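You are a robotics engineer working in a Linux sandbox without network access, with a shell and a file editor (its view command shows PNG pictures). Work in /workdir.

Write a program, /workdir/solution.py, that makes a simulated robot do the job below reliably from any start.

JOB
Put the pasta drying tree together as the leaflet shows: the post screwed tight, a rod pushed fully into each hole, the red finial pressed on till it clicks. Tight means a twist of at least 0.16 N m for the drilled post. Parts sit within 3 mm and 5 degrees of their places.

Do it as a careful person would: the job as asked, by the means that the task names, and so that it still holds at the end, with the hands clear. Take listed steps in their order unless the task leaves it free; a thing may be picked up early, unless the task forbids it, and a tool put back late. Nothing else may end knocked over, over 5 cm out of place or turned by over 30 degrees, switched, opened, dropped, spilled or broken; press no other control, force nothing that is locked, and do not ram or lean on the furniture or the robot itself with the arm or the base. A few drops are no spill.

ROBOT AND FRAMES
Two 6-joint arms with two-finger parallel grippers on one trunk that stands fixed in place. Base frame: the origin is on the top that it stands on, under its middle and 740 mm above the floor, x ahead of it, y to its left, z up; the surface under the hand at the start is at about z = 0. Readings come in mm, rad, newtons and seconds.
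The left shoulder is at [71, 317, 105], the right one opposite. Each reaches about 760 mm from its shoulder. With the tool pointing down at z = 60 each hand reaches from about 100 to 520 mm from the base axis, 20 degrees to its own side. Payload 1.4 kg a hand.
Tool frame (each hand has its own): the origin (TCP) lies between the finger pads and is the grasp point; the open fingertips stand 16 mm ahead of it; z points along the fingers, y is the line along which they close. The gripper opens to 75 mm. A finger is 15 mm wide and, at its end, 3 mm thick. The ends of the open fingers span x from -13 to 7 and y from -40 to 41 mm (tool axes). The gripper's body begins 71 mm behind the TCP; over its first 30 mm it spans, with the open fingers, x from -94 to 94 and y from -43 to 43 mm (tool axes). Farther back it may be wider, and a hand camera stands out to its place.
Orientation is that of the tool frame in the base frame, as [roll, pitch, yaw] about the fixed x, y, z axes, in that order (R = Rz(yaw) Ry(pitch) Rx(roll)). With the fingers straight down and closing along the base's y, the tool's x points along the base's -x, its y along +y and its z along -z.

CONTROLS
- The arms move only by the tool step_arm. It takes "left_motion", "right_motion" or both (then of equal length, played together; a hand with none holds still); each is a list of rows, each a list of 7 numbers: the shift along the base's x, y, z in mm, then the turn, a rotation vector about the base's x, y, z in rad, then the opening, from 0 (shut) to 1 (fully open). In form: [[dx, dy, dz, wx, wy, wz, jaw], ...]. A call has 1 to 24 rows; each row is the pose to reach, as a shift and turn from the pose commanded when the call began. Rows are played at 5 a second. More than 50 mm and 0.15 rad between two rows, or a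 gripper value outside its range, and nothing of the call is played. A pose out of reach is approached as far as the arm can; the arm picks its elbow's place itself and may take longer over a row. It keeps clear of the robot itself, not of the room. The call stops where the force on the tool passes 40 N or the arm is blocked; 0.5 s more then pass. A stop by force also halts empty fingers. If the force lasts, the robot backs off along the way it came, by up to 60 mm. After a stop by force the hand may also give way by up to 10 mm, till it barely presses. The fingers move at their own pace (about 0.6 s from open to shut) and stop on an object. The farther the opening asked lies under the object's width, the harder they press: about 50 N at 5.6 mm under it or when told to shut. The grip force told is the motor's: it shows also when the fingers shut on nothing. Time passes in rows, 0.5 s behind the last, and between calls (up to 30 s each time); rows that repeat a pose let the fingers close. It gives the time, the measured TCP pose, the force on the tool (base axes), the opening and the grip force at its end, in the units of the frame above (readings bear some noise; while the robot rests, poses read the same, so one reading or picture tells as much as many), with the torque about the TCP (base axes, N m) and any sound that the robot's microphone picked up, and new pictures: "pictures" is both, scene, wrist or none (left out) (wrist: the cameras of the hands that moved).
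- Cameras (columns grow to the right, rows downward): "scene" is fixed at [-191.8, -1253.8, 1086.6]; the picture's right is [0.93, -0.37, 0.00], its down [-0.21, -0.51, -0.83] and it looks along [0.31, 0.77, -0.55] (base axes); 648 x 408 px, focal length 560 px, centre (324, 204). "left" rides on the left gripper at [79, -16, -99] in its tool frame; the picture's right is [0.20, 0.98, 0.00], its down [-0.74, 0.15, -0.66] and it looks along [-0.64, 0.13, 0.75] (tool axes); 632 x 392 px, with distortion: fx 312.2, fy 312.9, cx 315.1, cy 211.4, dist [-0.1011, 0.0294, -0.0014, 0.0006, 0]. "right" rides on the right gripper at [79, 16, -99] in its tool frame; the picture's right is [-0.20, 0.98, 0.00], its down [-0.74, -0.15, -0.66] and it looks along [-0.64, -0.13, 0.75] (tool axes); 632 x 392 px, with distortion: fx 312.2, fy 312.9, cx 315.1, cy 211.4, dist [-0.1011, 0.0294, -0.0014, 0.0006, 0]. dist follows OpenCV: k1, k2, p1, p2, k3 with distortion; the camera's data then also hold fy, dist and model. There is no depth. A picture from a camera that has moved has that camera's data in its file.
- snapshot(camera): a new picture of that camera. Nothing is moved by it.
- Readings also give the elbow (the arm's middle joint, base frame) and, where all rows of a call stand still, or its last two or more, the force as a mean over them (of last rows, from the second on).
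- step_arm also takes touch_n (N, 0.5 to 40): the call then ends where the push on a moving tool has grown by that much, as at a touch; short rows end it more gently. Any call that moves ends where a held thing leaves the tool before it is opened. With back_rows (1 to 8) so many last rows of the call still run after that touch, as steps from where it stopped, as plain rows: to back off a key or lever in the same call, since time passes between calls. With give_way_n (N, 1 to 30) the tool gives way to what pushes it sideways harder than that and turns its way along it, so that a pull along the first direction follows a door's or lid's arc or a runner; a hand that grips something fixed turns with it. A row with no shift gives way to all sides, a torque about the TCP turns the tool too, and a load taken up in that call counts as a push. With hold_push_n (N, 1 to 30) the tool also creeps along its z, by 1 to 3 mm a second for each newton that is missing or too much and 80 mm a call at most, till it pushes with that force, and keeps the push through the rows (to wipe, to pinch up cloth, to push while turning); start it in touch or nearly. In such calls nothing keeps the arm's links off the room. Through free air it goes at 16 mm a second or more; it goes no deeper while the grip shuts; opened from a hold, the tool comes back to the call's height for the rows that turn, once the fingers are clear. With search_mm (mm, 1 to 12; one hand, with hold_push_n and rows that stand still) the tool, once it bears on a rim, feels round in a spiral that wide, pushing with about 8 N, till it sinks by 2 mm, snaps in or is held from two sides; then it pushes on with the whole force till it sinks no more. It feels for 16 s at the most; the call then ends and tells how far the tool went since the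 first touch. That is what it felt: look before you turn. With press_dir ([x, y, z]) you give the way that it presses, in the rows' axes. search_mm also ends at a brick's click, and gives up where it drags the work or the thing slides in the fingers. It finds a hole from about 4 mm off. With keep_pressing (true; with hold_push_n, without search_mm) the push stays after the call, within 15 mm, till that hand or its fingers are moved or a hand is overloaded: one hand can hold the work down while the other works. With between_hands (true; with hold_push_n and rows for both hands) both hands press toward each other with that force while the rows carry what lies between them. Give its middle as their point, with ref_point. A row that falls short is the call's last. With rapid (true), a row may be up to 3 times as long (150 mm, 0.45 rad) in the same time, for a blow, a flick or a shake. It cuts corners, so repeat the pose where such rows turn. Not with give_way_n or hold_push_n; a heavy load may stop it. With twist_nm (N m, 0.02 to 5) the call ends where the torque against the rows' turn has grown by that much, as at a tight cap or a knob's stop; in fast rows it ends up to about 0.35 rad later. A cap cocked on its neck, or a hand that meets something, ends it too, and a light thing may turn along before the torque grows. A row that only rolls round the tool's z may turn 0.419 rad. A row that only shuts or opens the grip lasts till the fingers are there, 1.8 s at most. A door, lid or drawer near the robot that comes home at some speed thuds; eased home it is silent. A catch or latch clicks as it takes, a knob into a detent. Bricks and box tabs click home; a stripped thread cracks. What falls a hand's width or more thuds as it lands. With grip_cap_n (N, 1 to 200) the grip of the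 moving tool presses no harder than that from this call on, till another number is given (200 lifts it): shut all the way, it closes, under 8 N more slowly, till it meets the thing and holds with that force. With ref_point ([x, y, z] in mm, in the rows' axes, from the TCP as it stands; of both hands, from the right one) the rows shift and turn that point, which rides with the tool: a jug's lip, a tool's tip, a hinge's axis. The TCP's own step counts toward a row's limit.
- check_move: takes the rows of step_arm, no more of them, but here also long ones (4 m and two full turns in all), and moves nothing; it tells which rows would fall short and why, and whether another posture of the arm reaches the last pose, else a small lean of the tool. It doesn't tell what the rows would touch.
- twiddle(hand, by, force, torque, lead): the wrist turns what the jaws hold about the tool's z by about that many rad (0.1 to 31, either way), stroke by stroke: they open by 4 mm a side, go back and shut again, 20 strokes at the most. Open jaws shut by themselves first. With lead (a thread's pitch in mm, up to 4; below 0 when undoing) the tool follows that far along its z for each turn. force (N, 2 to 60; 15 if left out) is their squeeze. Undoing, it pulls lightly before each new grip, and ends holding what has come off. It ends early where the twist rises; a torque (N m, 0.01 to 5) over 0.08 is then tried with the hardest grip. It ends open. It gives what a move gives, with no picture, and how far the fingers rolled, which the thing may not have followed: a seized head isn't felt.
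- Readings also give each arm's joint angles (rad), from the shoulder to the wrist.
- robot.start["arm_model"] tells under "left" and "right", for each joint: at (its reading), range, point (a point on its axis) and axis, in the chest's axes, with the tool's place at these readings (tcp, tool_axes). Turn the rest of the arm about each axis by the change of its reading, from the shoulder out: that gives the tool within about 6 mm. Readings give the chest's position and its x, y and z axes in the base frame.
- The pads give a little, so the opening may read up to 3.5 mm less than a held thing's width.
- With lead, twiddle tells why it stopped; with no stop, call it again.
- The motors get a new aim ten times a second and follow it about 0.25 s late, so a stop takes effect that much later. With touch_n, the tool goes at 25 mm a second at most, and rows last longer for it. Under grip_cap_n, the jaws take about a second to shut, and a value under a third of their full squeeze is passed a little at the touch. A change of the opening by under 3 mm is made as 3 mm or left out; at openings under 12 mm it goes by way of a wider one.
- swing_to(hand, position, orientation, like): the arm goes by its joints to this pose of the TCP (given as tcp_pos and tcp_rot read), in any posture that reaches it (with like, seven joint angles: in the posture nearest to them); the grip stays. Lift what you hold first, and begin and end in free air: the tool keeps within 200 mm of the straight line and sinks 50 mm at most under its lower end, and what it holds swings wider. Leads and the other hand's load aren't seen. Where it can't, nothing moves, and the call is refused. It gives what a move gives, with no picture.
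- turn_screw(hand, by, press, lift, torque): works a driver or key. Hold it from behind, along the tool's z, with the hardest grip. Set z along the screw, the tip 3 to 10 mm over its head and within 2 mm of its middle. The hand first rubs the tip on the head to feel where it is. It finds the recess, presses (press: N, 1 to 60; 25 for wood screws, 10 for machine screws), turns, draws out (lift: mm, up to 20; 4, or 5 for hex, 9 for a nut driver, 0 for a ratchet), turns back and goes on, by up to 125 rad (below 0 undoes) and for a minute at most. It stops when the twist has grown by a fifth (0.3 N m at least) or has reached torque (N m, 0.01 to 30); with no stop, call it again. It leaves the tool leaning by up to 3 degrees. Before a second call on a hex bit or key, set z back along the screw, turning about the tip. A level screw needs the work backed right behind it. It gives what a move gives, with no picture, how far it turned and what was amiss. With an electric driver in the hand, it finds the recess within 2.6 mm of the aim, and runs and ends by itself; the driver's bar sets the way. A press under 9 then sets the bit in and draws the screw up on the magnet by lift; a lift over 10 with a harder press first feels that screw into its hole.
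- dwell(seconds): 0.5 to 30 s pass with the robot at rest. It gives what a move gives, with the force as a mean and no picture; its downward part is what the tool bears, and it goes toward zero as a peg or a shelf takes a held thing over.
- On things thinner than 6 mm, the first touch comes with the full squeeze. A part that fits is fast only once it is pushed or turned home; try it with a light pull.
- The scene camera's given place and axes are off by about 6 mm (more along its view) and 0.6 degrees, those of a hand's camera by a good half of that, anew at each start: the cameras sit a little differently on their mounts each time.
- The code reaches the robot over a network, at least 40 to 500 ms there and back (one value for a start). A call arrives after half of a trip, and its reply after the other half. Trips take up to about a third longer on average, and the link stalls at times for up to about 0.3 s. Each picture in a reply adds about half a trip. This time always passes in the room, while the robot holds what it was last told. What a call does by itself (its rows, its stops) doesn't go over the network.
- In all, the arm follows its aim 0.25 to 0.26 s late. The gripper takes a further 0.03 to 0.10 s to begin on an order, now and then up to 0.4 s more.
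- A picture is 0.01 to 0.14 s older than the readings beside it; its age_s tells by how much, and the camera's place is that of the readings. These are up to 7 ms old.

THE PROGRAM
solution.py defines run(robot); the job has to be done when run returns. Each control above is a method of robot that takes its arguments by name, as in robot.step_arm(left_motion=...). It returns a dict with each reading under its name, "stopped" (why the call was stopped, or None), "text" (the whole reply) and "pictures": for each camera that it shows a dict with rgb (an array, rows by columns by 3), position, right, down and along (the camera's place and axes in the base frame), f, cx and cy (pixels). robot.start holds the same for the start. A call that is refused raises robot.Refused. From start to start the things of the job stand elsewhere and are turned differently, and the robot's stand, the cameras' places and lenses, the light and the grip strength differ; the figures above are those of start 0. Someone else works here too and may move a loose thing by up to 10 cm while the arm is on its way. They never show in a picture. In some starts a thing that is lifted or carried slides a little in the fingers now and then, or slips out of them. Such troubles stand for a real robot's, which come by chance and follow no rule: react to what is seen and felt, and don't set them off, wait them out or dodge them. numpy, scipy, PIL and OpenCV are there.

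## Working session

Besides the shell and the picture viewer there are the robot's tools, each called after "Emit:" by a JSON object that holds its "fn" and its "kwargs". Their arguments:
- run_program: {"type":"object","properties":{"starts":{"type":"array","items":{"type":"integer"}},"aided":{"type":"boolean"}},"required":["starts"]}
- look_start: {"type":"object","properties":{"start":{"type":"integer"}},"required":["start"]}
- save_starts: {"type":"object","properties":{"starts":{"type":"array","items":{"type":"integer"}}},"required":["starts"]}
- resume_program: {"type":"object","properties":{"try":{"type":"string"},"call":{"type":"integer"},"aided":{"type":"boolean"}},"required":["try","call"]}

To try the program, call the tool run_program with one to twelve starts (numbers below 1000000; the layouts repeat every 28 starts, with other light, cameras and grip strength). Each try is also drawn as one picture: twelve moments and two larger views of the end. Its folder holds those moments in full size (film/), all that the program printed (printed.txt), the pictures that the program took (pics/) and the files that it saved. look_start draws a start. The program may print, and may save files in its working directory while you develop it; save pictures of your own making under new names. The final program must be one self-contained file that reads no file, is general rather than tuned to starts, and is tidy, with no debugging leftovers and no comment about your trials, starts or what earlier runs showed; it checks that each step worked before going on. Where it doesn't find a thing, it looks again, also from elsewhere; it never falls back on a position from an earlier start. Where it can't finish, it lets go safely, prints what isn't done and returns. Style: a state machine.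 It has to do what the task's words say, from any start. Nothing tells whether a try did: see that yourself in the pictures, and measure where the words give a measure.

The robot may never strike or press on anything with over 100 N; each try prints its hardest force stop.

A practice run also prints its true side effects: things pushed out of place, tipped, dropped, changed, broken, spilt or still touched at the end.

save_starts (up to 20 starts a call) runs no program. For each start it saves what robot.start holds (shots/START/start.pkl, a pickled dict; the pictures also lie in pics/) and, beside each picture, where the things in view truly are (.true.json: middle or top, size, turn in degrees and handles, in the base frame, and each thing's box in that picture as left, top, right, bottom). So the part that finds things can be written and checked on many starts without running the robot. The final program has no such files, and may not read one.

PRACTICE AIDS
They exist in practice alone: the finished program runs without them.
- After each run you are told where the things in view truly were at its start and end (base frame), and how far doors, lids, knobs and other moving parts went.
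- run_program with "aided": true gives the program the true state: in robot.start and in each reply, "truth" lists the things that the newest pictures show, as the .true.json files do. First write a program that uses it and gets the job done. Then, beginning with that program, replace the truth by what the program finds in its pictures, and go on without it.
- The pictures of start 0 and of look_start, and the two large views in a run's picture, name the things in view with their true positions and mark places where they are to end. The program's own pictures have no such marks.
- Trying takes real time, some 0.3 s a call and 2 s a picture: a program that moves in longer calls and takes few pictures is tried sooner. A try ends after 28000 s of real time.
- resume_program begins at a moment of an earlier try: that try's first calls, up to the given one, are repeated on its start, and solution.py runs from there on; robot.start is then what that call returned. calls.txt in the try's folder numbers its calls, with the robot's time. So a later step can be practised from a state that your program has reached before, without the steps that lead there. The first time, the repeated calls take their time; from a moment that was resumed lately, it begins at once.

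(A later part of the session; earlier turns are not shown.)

```bash
cd /workdir && cat src/a_geom.py src/c_motion.py src/f_world.py
```

```text
import collections
import contextlib
import copy
import itertools

import cv2
import numpy as np
from scipy import ndimage
from scipy.sparse.csgraph import dijkstra
from scipy.spatial.distance import cdist
from scipy.spatial.transform import Rotation

# ---------------------------------------------------------------- geometry

EX, EY, EZ = np.eye(3)
DEG = np.pi / 180
norm, inv = np.linalg.norm, np.linalg.inv


def unit(v):
    v = np.asarray(v, float)
    return v / np.maximum(norm(v, axis=-1, keepdims=True), 1e-12)


def rot(v):
    return Rotation.from_rotvec(v).as_matrix()


def rotvec(R):
    return Rotation.from_matrix(R).as_rotvec()


def wrap(a):
    return (a + np.pi) % (2 * np.pi) - np.pi


def heading(v):
    return np.arctan2(v[1], v[0])


def level(a):
    return np.array([np.cos(a), np.sin(a), 0.0])


def angle(a, b):
    return np.arctan2(norm(np.cross(a, b)), np.dot(a, b))


def across(v, axis):
    return v - axis * (v @ axis)


def turn_onto(a, b):
    """The least rotation that takes direction a to direction b."""
    return rot(unit(np.cross(a, b)) * angle(a, b))


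def pose(R=None, p=None):
    T = np.eye(4)
    if R is not None:
        T[:3, :3] = R
    if p is not None:
        T[:3, 3] = p
    return T


def apply(T, p):
    return np.asarray(p, float) @ T[:3, :3].T + T[:3, 3]


def shifted(T, d):
    return pose(p=d) @ T


def turned(T, R, about):
    return pose(R, about - R @ about) @ T


def backed(T, distance):
    return T @ pose(p=-EZ * distance)


def frame_along(z):
    """Right-handed axes whose third one is z; the second points up unless z is steep."""
    z = unit(z)
    x = unit(np.cross(EZ if abs(z[2]) < 0.8 else EY, z))
    return np.column_stack([x, np.cross(z, x), z])


def tool_axes(yaw, pitch, roll=0.0):
    """Tool pointing down, tipped forward by pitch towards the heading yaw."""
    return rot(EZ * yaw) @ rot(-EY * pitch) @ np.diag([-1.0, 1, -1]) @ rot(EZ * roll)


def random_turns(random, count):
    """That many poses at the origin, turned every way."""
    poses = np.tile(np.eye(4), (count, 1, 1))
    poses[:, :3, :3] = Rotation.from_quat(random.normal(size=(count, 4))).as_matrix()
    return poses


def capsule(a, b, radius):
    return np.r_[a, b, radius].astype(float)


def moved_capsule(T, c):
    return capsule(apply(T, c[:3]), apply(T, c[3:6]), c[6])


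def capsule_gaps(points, capsules):
    """Distance of each point from the nearest capsule."""
    gaps = np.full(points.shape[:-1], 1e4)
    for c in capsules:
        d, way = points - c[:3], c[3:6] - c[:3]
        t = np.clip(d @ way / max(way @ way, 1e-9), 0, 1)
        gaps = np.minimum(gaps, norm(d - t[..., None] * way, axis=-1) - c[6])
    return gaps


def hidden(eye, points, capsules):
    """Which points lie in or behind one of the capsules."""
    capsules = np.reshape(capsules, (-1, 7))
    sight, start, way = points - eye, capsules[:, :3] - eye, capsules[:, 3:6] - capsules[:, :3]
    ss, sa, sw = (sight ** 2).sum(-1, keepdims=True), sight @ start.T, sight @ way.T
    aa, aw, ww = (start ** 2).sum(1), (start * way).sum(1), (way ** 2).sum(1) + 1e-9
    t = np.clip((sa * sw - aw * ss) / (ss * ww - sw ** 2 + 1e-9), 0, 1)
    s = np.clip((sa + t * sw) / ss, 0, 1)
    t = np.clip((s * sw - aw) / ww, 0, 1)
    return (s * s * ss + aa + t * t * ww + 2 * (t * aw - s * sa - s * t * sw) < capsules[:, 6] ** 2).any(-1)


# -------------------------------------------------------------- kinematics

HANDS = ("left", "right")
OTHER = {"left": "right", "right": "left"}
SIDE = {"left": 1.0, "right": -1.0}
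ARM_BASE = {h: np.array([60.0, 300.0 * SIDE[h], 105.0]) for h in HANDS}
JOINT_AXIS = (2, 1, 1, 1, 2, 0)
LINKS = np.array([[20, 0, 0], [0, 0, 264], [245, 0, 60], [74, 0, 0], [0, 0, 0], [166.3, 0, -44]])
WRIST = np.array([-44, 0, -166.3, 1])
TOOL_ZERO = np.array([[0.0, 0, 1], [0, 1, 0], [-1, 0, 0]])
Q_LOW = np.array([-2.55, -1.535, -1.535, -1.535, -1.535, -2.059])
Q_HIGH = np.array([2.55, 2.059, 1.483, 1.535, 1.535, 2.059])


def chain(hand, q):
    """Joint origins (n, 7, 3) and link axes (n, 7, 3, 3); the last ones are the tool's."""
    q = np.atleast_2d(q)
    n = len(q)
    points, frames = np.empty((n, 7, 3)), np.empty((n, 7, 3, 3))
    points[:, 0] = ARM_BASE[hand]
    R = np.eye(3)
    cos, sin = np.cos(q), np.sin(q)
    for j, k in enumerate(JOINT_AXIS):
        a, b = (k + 1) % 3, (k + 2) % 3
        step = np.zeros((n, 3, 3))
        step[:, k, k] = 1
        step[:, a, a] = step[:, b, b] = cos[:, j]
        step[:, b, a], step[:, a, b] = sin[:, j], -sin[:, j]
        R = R @ step
        frames[:, j] = R
        points[:, j + 1] = points[:, j] + R @ LINKS[j]
    frames[:, 6] = R @ TOOL_ZERO
    return points, frames


def fk(hand, q):
    points, frames = chain(hand, q)
    return pose(frames[0, 6], points[0, 6])


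def ik_all(hand, T):
    """Joint angles for any number of tool poses, whatever the joint limits; NaN for those too far off."""
    w = T[..., :3, :] @ WRIST - ARM_BASE[hand]
    q1 = np.arctan2(w[..., 1], w[..., 0])
    c, s, M = np.cos(q1)[..., None], np.sin(q1)[..., None], T[..., :3, :3] @ TOOL_ZERO.T
    ahead, aside = c * M[..., 0, :] + s * M[..., 1, :], c * M[..., 1, :] - s * M[..., 0, :]
    pitch = np.arctan2(-M[..., 2, 0], ahead[..., 0])
    x = np.hypot(w[..., 0], w[..., 1]) - 20 - 74 * np.cos(pitch)
    z = w[..., 2] + 74 * np.sin(pitch)
    upper, fore = 264.0, np.hypot(245, 60)
    bend = (x * x + z * z - upper ** 2 - fore ** 2) / (2 * upper * fore)
    bend = np.arccos(np.where(abs(bend) > 0.985, np.nan, bend))
    q2 = np.arctan2(x, z) - np.arctan2(fore * np.sin(bend), upper + fore * np.cos(bend))
    q3 = bend - np.arctan2(245, 60)
    return np.array([q1, q2, q3, wrap(pitch - q2 - q3), np.arcsin(aside[..., 0] * (1 - 1e-12)),
                     np.arctan2(-aside[..., 2], aside[..., 1])]).T


def ik(hand, T):
    q = ik_all(hand, T)
    return None if np.isnan(q[2]) else q


def slack(q):
    """How far the nearest joint is from its end."""
    return np.minimum(q - Q_LOW, Q_HIGH - q).min(-1)


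def joints_read(hand, reply):
    a, s = reply[hand + "_joint angles"], SIDE[hand]
    return np.array([-s * a[0], a[1], a[3] - np.pi / 2, a[4], s * (a[5] - np.pi / 2), -s * a[6]])


def jacobian(hand, q):
    points, frames = chain(hand, q)
    axes = np.array([frames[0, j, :, k] for j, k in enumerate(JOINT_AXIS)])
    return np.vstack([np.cross(axes, points[0, 6] - points[0, :6]).T, axes.T])


def pose_read(hand, reply):
    return pose(Rotation.from_euler("xyz", reply[hand + "_tcp_rot"]).as_matrix(), reply[hand + "_tcp_pos"])


# -------------------------------------------------------- keeping arms clear

def body_spheres():
    """Spheres round an arm's links as rows of link, centre in the link's axes, radius."""
    rows = [(1, 0, 0, z, 48) for z in (60, 110, 160, 210, 264)]
    rows += [(2, x, 0, 60, 44) for x in (10, 60, 110, 160, 205, 245)]
    rows += [(3, 35, 0, 10, 44), (3, 74, 0, 62, 44), (3, 74, 0, 0, 42), (5, 40, 0, 0, 38)]
    rows += [(6, -44, y, -82, 29) for y in (-25, 0, 25)]
    rows += [(6, x, y, -82, 13) for x in (-83, -5) for y in (-31, -10, 10, 31)]
    rows += [(6, x, 0, z, r) for x, z, r in ((0, -118, 11), (20, -116, 12), (40, -113, 14), (60, -110, 16))]
    return np.array(rows, float)


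BODY = body_spheres()
FINGER = np.array([[3, 2, 13, 4], [-6, 2, 13, 4], [-1, 3, 4, 5], [-12, 3, 4, 5], [-8, 6, -8, 8], [-20, 6, -8, 8],
                   [-14, 9, -24, 11], [-29, 9, -24, 11], [-19, 13, -41, 15], [-40, 11, -40, 14],
                   [-27, 17, -58, 18], [-52, 15, -62, 19]], float)
CAMERA_BALL = np.array([84.0, 16, -105, 22])
NOTHING = np.zeros((0, 4))
FOREARM_MIDDLE, FIRST_TOOL_BALL, FIRST_FINGER_BALL = 8, 15, len(BODY) + 1


def tool_spheres(hand, width):
    fingers = [(FINGER + [0, width / 2, 0, 0]) * [1, s, 1, 1] for s in (-1, 1)]
    return np.vstack([CAMERA_BALL * [1, -SIDE[hand], 1, 1], *fingers])


def arm_spheres(hand, q, width, held=()):
    """Centres (n, m, 3) and radii (m) of the spheres round an arm and what it holds."""
    extra = np.vstack([tool_spheres(hand, width), np.reshape(held, (-1, 4))])
    balls = np.vstack([BODY, np.c_[np.full(len(extra), 6), extra]])
    link = balls[:, 0].astype(int)
    points, frames = chain(hand, q)
    return points[:, link] + np.einsum("nmij,mj->nmi", frames[:, link], balls[:, 1:4]), balls[:, 4]


def tool_gap(hand, width, T, other_width):
    """The clearance between a hand's gripper and the other one, whose pose T is given in the first one's axes."""
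    mine, theirs = (np.vstack([BODY[FIRST_TOOL_BALL:, 1:], tool_spheres(h, w)]) for h, w in ((hand, width), (OTHER[hand], other_width)))
    return (cdist(mine[:, :3], apply(T, theirs[:, :3])) - mine[:, 3:] - theirs[:, 3]).min()


def beads(c):
    """Spheres along a capsule."""
    count = int(norm(c[3:6] - c[:3]) / (1.5 * c[6])) + 2
    return np.c_[np.linspace(c[:3], c[3:6], count), np.full(count, c[6] + 1)]


FIXTURES = [capsule([-10, 0, 0], [-10, 0, 900], 35), capsule([-10, 0, 0], [-10, 0, 40], 65)] + \
           [capsule(ARM_BASE[h] * [1, 1, 0], ARM_BASE[h], 62) for h in HANDS]


# -------------------------------------------------------------------- motion

class Trouble(Exception):
    """A step did not work out."""


class Arm:
    def __init__(self, hand, reply):
        self.hand, self.model = hand, ArmModel(hand)
        self.command = pose_read(hand, reply)
        self.jaw = float(np.clip(reply[hand + "_grip_width"], 0, OPEN))
        self.part, self.grip, self.held, self.grasp = None, None, NOTHING, None
        self.bias = np.zeros(6)
        self.read(reply, True)

    def carry(self, part=None, grip=None):
        """Notes the part that the hand carries, and its pose in tool axes."""
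        self.part, self.grip = part, grip
        self.held = beads(moved_capsule(grip, part.solid)) if part else NOTHING

    def holds(self, part):
        return self.jaw == 0 and abs(self.width - part.width) < 2.3 + part.width / 10

    def load(self, q):
        if not self.part:
            return np.zeros(6)
        return joint_torques(self.hand, q, -EZ * self.part.weight, self.held[:, :3].mean(0))

    def read(self, reply, free):
        """Takes in a reply; in free air, a lag well beyond the friction means the command lies elsewhere."""
        self.motors = motor_angles(self.hand, reply)
        self.width = reply[self.hand + "_grip_width"]
        load = self.load(self.motors)
        rest = self.motors - load / STIFFNESS
        self.aim = ik(self.hand, self.command)
        if self.aim is None:
            self.aim, self.command = rest, fk(self.hand, rest)
        lag = self.aim - rest
        band = stiction(self.hand, self.motors, load if free else load - lag * STIFFNESS)
        if free:
            self.aim = rest + np.clip(lag, -band - 0.012, band + 0.012)
            self.command = fk(self.hand, self.aim)
        self.way = np.clip(lag / band, -1, 1)
        self.strain = np.zeros(6) if free else (self.way * band - lag) * STIFFNESS
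        self.q = self.motors + self.model.error(self.motors, self.way, load + self.strain)
        self.pose = fk(self.hand, self.q)

    def aim_for(self, q, way, push=None):
        """The motor command that brings the joints to the true angles q when they arrive going this way.

        push is a force for the tool to exert there, and the point in tool axes at which it does."""
        load = self.load(q) - (0 if push is None else joint_torques(self.hand, q, *push))
        return q - self.model.error(q, way, load) - load / STIFFNESS + stiction(self.hand, q, load) * way


def paced(hand, aims, pace):
    """Resamples a path of motor commands into rows that keep within a row's limits."""
    fine = np.vstack([np.linspace(a, b, 8, endpoint=False) for a, b in zip(aims, aims[1:])] + [aims[-1:]])
    points, frames = chain(hand, fine)
    turns = Rotation.from_matrix(frames[1:, 6] @ frames[:-1, 6].transpose(0, 2, 1)).magnitude()
    cost = np.max([norm(np.diff(points[:, 6], axis=0), axis=1) / 42, turns / 0.135,
                   abs(np.diff(fine, axis=0)).max(1) / 0.2], 0) / pace
    total = np.r_[0, np.cumsum(cost + 1e-9)]
    steps = np.ones(int(total[-1]) + 1) if total[-1] < 1 else np.r_[0.5, np.ones(int(total[-1])), 0.5]
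    marks = np.cumsum(steps) / steps.sum() * total[-1]
    return np.column_stack([np.interp(marks, total, fine[:, j]) for j in range(6)])


class Rig:
    """Both arms and their cameras, in true poses."""

    def __init__(self, robot):
        self.robot = robot
        self.arms = {h: Arm(h, robot.start) for h in HANDS}
        self.touching, self.jolted = set(), set()
        self.reply = robot.start

    def take(self, reply):
        self.reply = reply
        for hand, arm in self.arms.items():
            arm.read(reply, hand not in self.touching)

    def play(self, aims, jaws=None, rest=1, **options):
        """Plays rows of motor commands for one or both hands."""
        count = max(len(rows) for rows in aims.values()) + rest
        poses, openings = {}, {}
        for hand, rows in aims.items():
            poses[hand] = [fk(hand, rows[min(i, len(rows) - 1)]) for i in range(count)]
            wanted = np.atleast_1d((jaws or {}).get(hand, self.arms[hand].jaw))
            openings[hand] = [float(wanted[min(i, len(wanted) - 1)]) for i in range(count)]
        for part in np.array_split(np.arange(count), -(-count // 24)):
            motions = {}
            for hand in aims:
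                start = self.arms[hand].command
                motions[hand + "_motion"] = [
                    np.r_[poses[hand][i][:3, 3] - start[:3, 3], rotvec(poses[hand][i][:3, :3] @ start[:3, :3].T),
                          np.clip(openings[hand][i] / OPEN, 0, 1)].tolist() for i in part]
            reply = self.robot.step_arm(**motions, **options)
            for hand in aims:
                self.arms[hand].command, self.arms[hand].jaw = poses[hand][part[-1]], openings[hand][part[-1]]
                if reply["stopped"]:
                    self.arms[hand].command = pose_read(hand, reply)
            self.take(reply)
            if reply["stopped"] or "out of reach" in reply["text"]:
                self.jolted.update(aims)
                #: say('  STOP', _n(self), extra(reply))
                raise Trouble(f"a move ended early ({reply['stopped'] or 'out of reach'})")

    def rows(self, hand, path, pace=1.0, push=None):
        """Rows of motor commands along a path of true joint angles."""
        arm = self.arms[hand]
        aims, way, last = [arm.aim], arm.way, arm.q
        for q in path:
            way = np.clip(way + (q - last) / 0.002, -1, 1)
            aims.append(arm.aim_for(q, way, push))
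            last = q
        return paced(hand, np.array(aims), pace)

    def follow(self, hand, path, pace=1.0, jaw=None, push=None, **options):
        if path is None or np.isnan(path).any():
            raise Trouble(f"the {hand} arm finds no way")
        self.play({hand: self.rows(hand, path, pace, push)}, None if jaw is None else {hand: jaw}, **options)

    def creep(self, hand, T, out, point):
        """Comes in to a pose with each joint going one way, so that it trails its command alike each time.

        That is repeated, with the miss taken off, till a point of the tool arrives on its line."""
        arm, goal = self.arms[hand], ik(hand, T)
        run = goal - ik(hand, shifted(T, 6 * out))
        way = np.where(run < 0, -1.0, 1.0)
        run = way * (np.maximum(abs(run), 0.008) + 2.2 * stiction(hand, goal, arm.load(goal)))
        for _ in range(3):
            aim = arm.aim_for(goal, way) + arm.bias
            rows = [paced(hand, np.array([arm.aim, aim - run]), 0.4), aim - np.outer([1, 0.7, 0.45, 0.25, 0.1, 0], run)]
            self.play({hand: np.vstack(rows)})
            arm.bias = np.clip(arm.bias + 0.6 * (goal - arm.q), -0.02, 0.02)
            if norm(across(apply(arm.pose, point) - apply(T, point), out)) < 1.0:
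                break

    def press(self, hand, step, forces, point):
        """Moves on by a short step, with the command as far ahead as it is now, and then adds each force in turn."""
        arm = self.arms[hand]
        aims = [arm.aim, arm.aim + ik(hand, shifted(arm.pose, step)) - arm.q]
        aims += [aims[1] + joint_torques(hand, arm.q, force, point) / STIFFNESS for force in forces]
        legs = [np.linspace(a, b, 4)[[1, 2, 3, 3]] for a, b in zip(aims, aims[1:]) if abs(b - a).max() > 1e-4]
        self.play({hand: np.vstack(legs)})

    def lean(self, pushes):
        """Has each hand exert a force: pushes holds its joint angles, the force and the point in tool axes."""
        aims = {h: self.arms[h].aim_for(q, np.zeros(6), push) for h, (q, *push) in pushes.items()}
        count = max(len(paced(h, np.array([self.arms[h].aim, aim]), 0.35)) for h, aim in aims.items())
        self.play({h: np.linspace(self.arms[h].aim, aim, count + 2)[1:] for h, aim in aims.items()}, rest=3)

    def relax(self, *hands):
        self.lean({hand: (self.arms[hand].q, np.zeros(3), np.zeros(3)) for hand in hands})

    def shake_down(self, hand):
        """A dying wiggle leaves the joints in the middle of their friction, which tells where the command lies."""
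        arm = self.arms[hand]
        self.touching.add(hand)
        band = stiction(hand, arm.q, arm.load(arm.q)) * [1, 1, -1, 1, -1, 1]
        self.play({hand: arm.aim + np.outer([2.4, -2, 1.7, -1.45, 1.2, -1, 0.8, -0.6, 0], band)})
        arm.command = fk(hand, arm.motors - arm.load(arm.q) / STIFFNESS)
        self.touching.discard(hand)
        self.jolted.discard(hand)
        self.take(self.reply)

    def set_jaw(self, hand, width):
        self.play({hand: [self.arms[hand].aim]}, {hand: width}, rest=2)
        return self.arms[hand].width

    def look(self, hand, margin=3):
        arm = self.arms[hand]
        picture = self.robot.snapshot(camera=hand)["pictures"][hand]
        view = View(picture, arm.pose @ arm.model.mount)
        for hull in finger_hulls(arm.width):
            view.hide(apply(arm.pose, hull), margin)
        return view


# ------------------------------------------------------------- planning moves

LOW_THINGS = 45.0
JOINT_COST = np.array([2.0, 2, 1.5, 1.3, 1.3, 1.2])
COMMAND_LOW, COMMAND_HIGH = Q_LOW + [0.03, 0.03, 0.45, 0.03, 0.13, 0.03], Q_HIGH - [0.03, 0.03, 0.03, 0.03, 0.13, 0.03]


def clutter_spheres(points, heights):
    """Spheres round the clusters of spots that stand higher than the parts on the table."""
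    points = points[(heights > LOW_THINGS + 25) & (norm(points[:, :2], axis=1) < 1000)]
    points = points[(cdist(points, points) < 35).sum(1) > 2]
    kept = points[np.unique(np.round(points / 35), axis=0, return_index=True)[1]]
    return np.c_[kept, np.full(len(kept), 28.0)]


class World:
    """The table and what stands on it, for keeping the arms clear of them and of each other."""

    def __init__(self, rig):
        self.rig, self.arms = rig, rig.arms
        self.up, self.base = EZ, np.zeros(3)
        self.things = {}
        self.clutter = NOTHING
        self.random = np.random.default_rng(0)

    def height(self, points):
        return (points - self.base) @ self.up

    def body(self, hand, q, width, held):
        centres, radii = arm_spheres(hand, q, width, held)
        return np.c_[centres[0], radii]

    def gaps(self, hand, qs, width=None, held=None, other=None, touch=(), floor=LOW_THINGS, things=None):
        """The least clearance of each posture. The fingers and their load may meet the things named in touch."""
        arm = self.arms[hand]
        centres, radii = arm_spheres(hand, qs, arm.width if width is None else width, arm.held if held is None else held)
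        gaps = self.height(centres) - floor
        if "table" in touch:
            gaps[:, FIRST_FINGER_BALL:] = 1e3
        for name, capsules in (self.things if things is None else things).items():
            part = slice(FIRST_FINGER_BALL if name in touch else None)
            gaps[:, part] = np.minimum(gaps[:, part], capsule_gaps(centres[:, part], capsules))
        gaps = np.minimum(gaps, capsule_gaps(centres, FIXTURES[:2]))
        tool = centres[:, FIRST_TOOL_BALL:]
        own = norm(tool[:, :, None] - centres[:, None, :FOREARM_MIDDLE], axis=-1) - radii[:FOREARM_MIDDLE]
        gaps[:, FIRST_TOOL_BALL:] = np.min([gaps[:, FIRST_TOOL_BALL:], capsule_gaps(tool, FIXTURES[2:]), own.min(-1)], 0)
        mate = self.arms[OTHER[hand]]
        balls = np.vstack([self.clutter, self.body(mate.hand, mate.q, mate.width, mate.held) if other is None else other])
        if len(balls):
            gaps = np.minimum(gaps, (cdist(centres.reshape(-1, 3), balls[:, :3]) - balls[:, 3]).min(1).reshape(gaps.shape))
        return (gaps - radii).min(1)

    def route(self, hand, goal, attempts, margin=18.0, **allow):
        """A path of joint angles that keeps clear, or None. If need be, random branches grow from both ends till they meet."""
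        ends = np.array([self.arms[hand].q, goal])
        tight = np.minimum(self.gaps(hand, ends, **allow) - 3, margin)
        if tight[1] < -6:
            return None

        def dense(a, b):
            return np.linspace(a, b, int(abs((b - a) * JOINT_COST).max() / 0.07) + 2)[1:]

        def free(qs):
            away = abs((qs[:, None] - ends) * JOINT_COST).max(2)
            wrist = chain(hand, qs * [0, 1, 1, 1, 1, 1])[0][:, 4, 0] - ARM_BASE[hand][0]
            return (wrist > 55) & (self.gaps(hand, qs, **allow) > np.minimum((tight + 20 * away).min(1), margin))

        def nearest(branches, q):
            return branches[norm((np.array([branch[-1] for branch in branches]) - q) * JOINT_COST, axis=1).argmin()]

        def shortened(stops):
            qs, path = np.vstack([dense(a, b) for a, b in zip(stops, stops[1:])]), stops[:1]
            while len(qs):
                far = next((i for i in range(len(qs) - 1, 0, -3) if free(dense(path[-1], qs[i])).all()), 0)
                path, qs = path + list(dense(path[-1], qs[far])), qs[far + 1:]
            return np.array(path[1:])

        seeds = np.vstack([ends, np.c_[ends[:, :1], [HOME[1:]] * 2], ends - [0, 0.35, 0.3, 0, 0, 0]])
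        sides, tip = [[[q]] for q in ends], goal
        for attempt in range(attempts):
            if tip is not None and free(dense(*(nearest(side, tip)[-1] for side in sides))).all():
                return shortened(nearest(sides[0], tip) + nearest(sides[1], tip)[::-1])
            target = self.random.normal(self.random.dirichlet(np.full(6, 0.3)) @ seeds, self.random.uniform(0, 0.2 + attempt ** 0.5 / 30))
            target = np.clip(target, Q_LOW + [0.2, 0.3, 0.6, 0.15, 0.3, 0.15], Q_HIGH - [0.2, 0.3, 0.15, 0.15, 0.3, 0.15])
            branch = nearest(sides[attempt % 2], target)
            qs = dense(branch[-1], target)
            count = np.r_[free(qs), False].argmin()
            tip = qs[count * 3 // 4] if count > 1 else None
            if tip is not None:
                sides[attempt % 2].append(branch + [tip])
        return None

    def within(self, hand, T, q, spare):
        """Whether postures keep something to spare to every limit."""
        wrist = (T @ WRIST)[..., :2] - ARM_BASE[hand][:2]
        return (abs(q[..., 4]) < 1.41 - spare) & (q[..., 2] > 2 * spare - 1.1) & (norm(wrist, axis=-1) > 70) & \
            (slack(q) > spare) & (slack(q - self.arms[hand].model.offset) > spare)

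    def reach(self, hand, T, spare=0.06, like=None):
        """Joint angles for a tool pose; None if it is out of reach."""
        q = ik(hand, T)
        return q if q is not None and self.within(hand, T, q, spare) and (like is None or abs(q - like).max() < 0.5) else None

    def straight(self, hand, A, B, about=(0, 0, 0), spare=0.02):
        """Joint angles that carry a point of the tool straight from pose A to pose B; None if out of reach."""
        turn, a, b = rotvec(B[:3, :3] @ A[:3, :3].T), apply(A, about), apply(B, about)
        path = []
        for t in np.linspace(0, 1, int(max(norm(b - a) / 12, norm(turn) / 0.06)) + 2)[1:]:
            q = self.reach(hand, shifted(turned(A, rot(t * turn), a), t * (b - a)), spare, path[-1] if path else None)
            if q is None:
                return None
            path.append(q)

    def approach(self, hand, T, back, margin=5.0, spare=0.08, **allow):
        """Joint angles from a step back, given in tool axes, up to a pose; None unless they are in reach and clear."""
        path = []
        for t in (0, 1, 0.5):
            path.append(self.reach(hand, T @ pose(p=t * back), spare))
            if path[-1] is None:
                return None
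        path = np.roll(path, -1, 0)
        return path if self.gaps(hand, path, **allow).min() > margin else None

    def strength(self, hand, q, way, point):
        """How hard a point of the tool can push this way, before the command lies too far off or out of range."""
        give = joint_torques(hand, q, way, point) / STIFFNESS
        shift, turn = np.split(jacobian(hand, q) @ give, 2)
        behind = shift - 80 * np.cross(turn, fk(hand, q)[:3, 2])
        offset = self.arms[hand].model.offset
        room = np.where(give > 0, COMMAND_HIGH - q + np.minimum(offset, 0), q - COMMAND_LOW - np.maximum(offset, 0))
        return min(55 / norm(behind), 80 / norm(shift), (room / np.maximum(abs(give), 1e-9)).min())

    def screens(self, hand):
        """What may stand between a hand's camera and the work: the other arm."""
        arm = self.arms[OTHER[hand]]
        centres, radii = arm_spheres(arm.hand, arm.q, arm.width)
        return list(np.c_[centres[0], centres[0], radii])

    def viewpoint(self, hand, points, distance, dislike, touch=()):
        """A clear posture from which the camera sees the points; dislike rates the direction from them to it."""
        arm, count = self.arms[hand], 40000
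        cameras = random_turns(self.random, count)
        out = -unit(np.einsum("nij,nj->ni", cameras[:, :3, :3], self.random.normal([0, -0.2, 1], [0.12, 0.08, 0], (count, 3))))
        far = 0.9 + self.random.exponential(0.3, count)
        cameras[:, :3, 3] = np.mean(points, 0) + out * distance * far[:, None]
        tools = cameras @ inv(arm.model.mount)
        qs = ik_all(hand, tools)
        cameras, out, far, qs = (a[self.within(hand, tools, qs, 0.1)] for a in (cameras, out, far, qs))
        seen = (points - cameras[:, None, :3, 3]) @ cameras[:, :3, :3]
        cut_off = (abs(seen[..., :2] / seen[..., 2:] - [0, -0.24]) > [0.85, 0.39]).any(-1).mean(-1)
        cost = np.array([dislike(o) for o in out]) + 2 * far + 8 * cut_off + 0.25 * abs((qs - arm.q) * JOINT_COST).max(1)
        screens = self.screens(hand) + [c for name, capsules in self.things.items() if name not in touch for c in capsules]
        best, least = None, np.inf
        for i in np.argsort(cost):
            if cost[i] < least:
                total = cost[i] + 5 * hidden(cameras[i, :3, 3], points, screens).mean()
                if total < least and self.gaps(hand, qs[i], arm.width if arm.part else OPEN) > 22:
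                    best, least = qs[i], total
        return best
```

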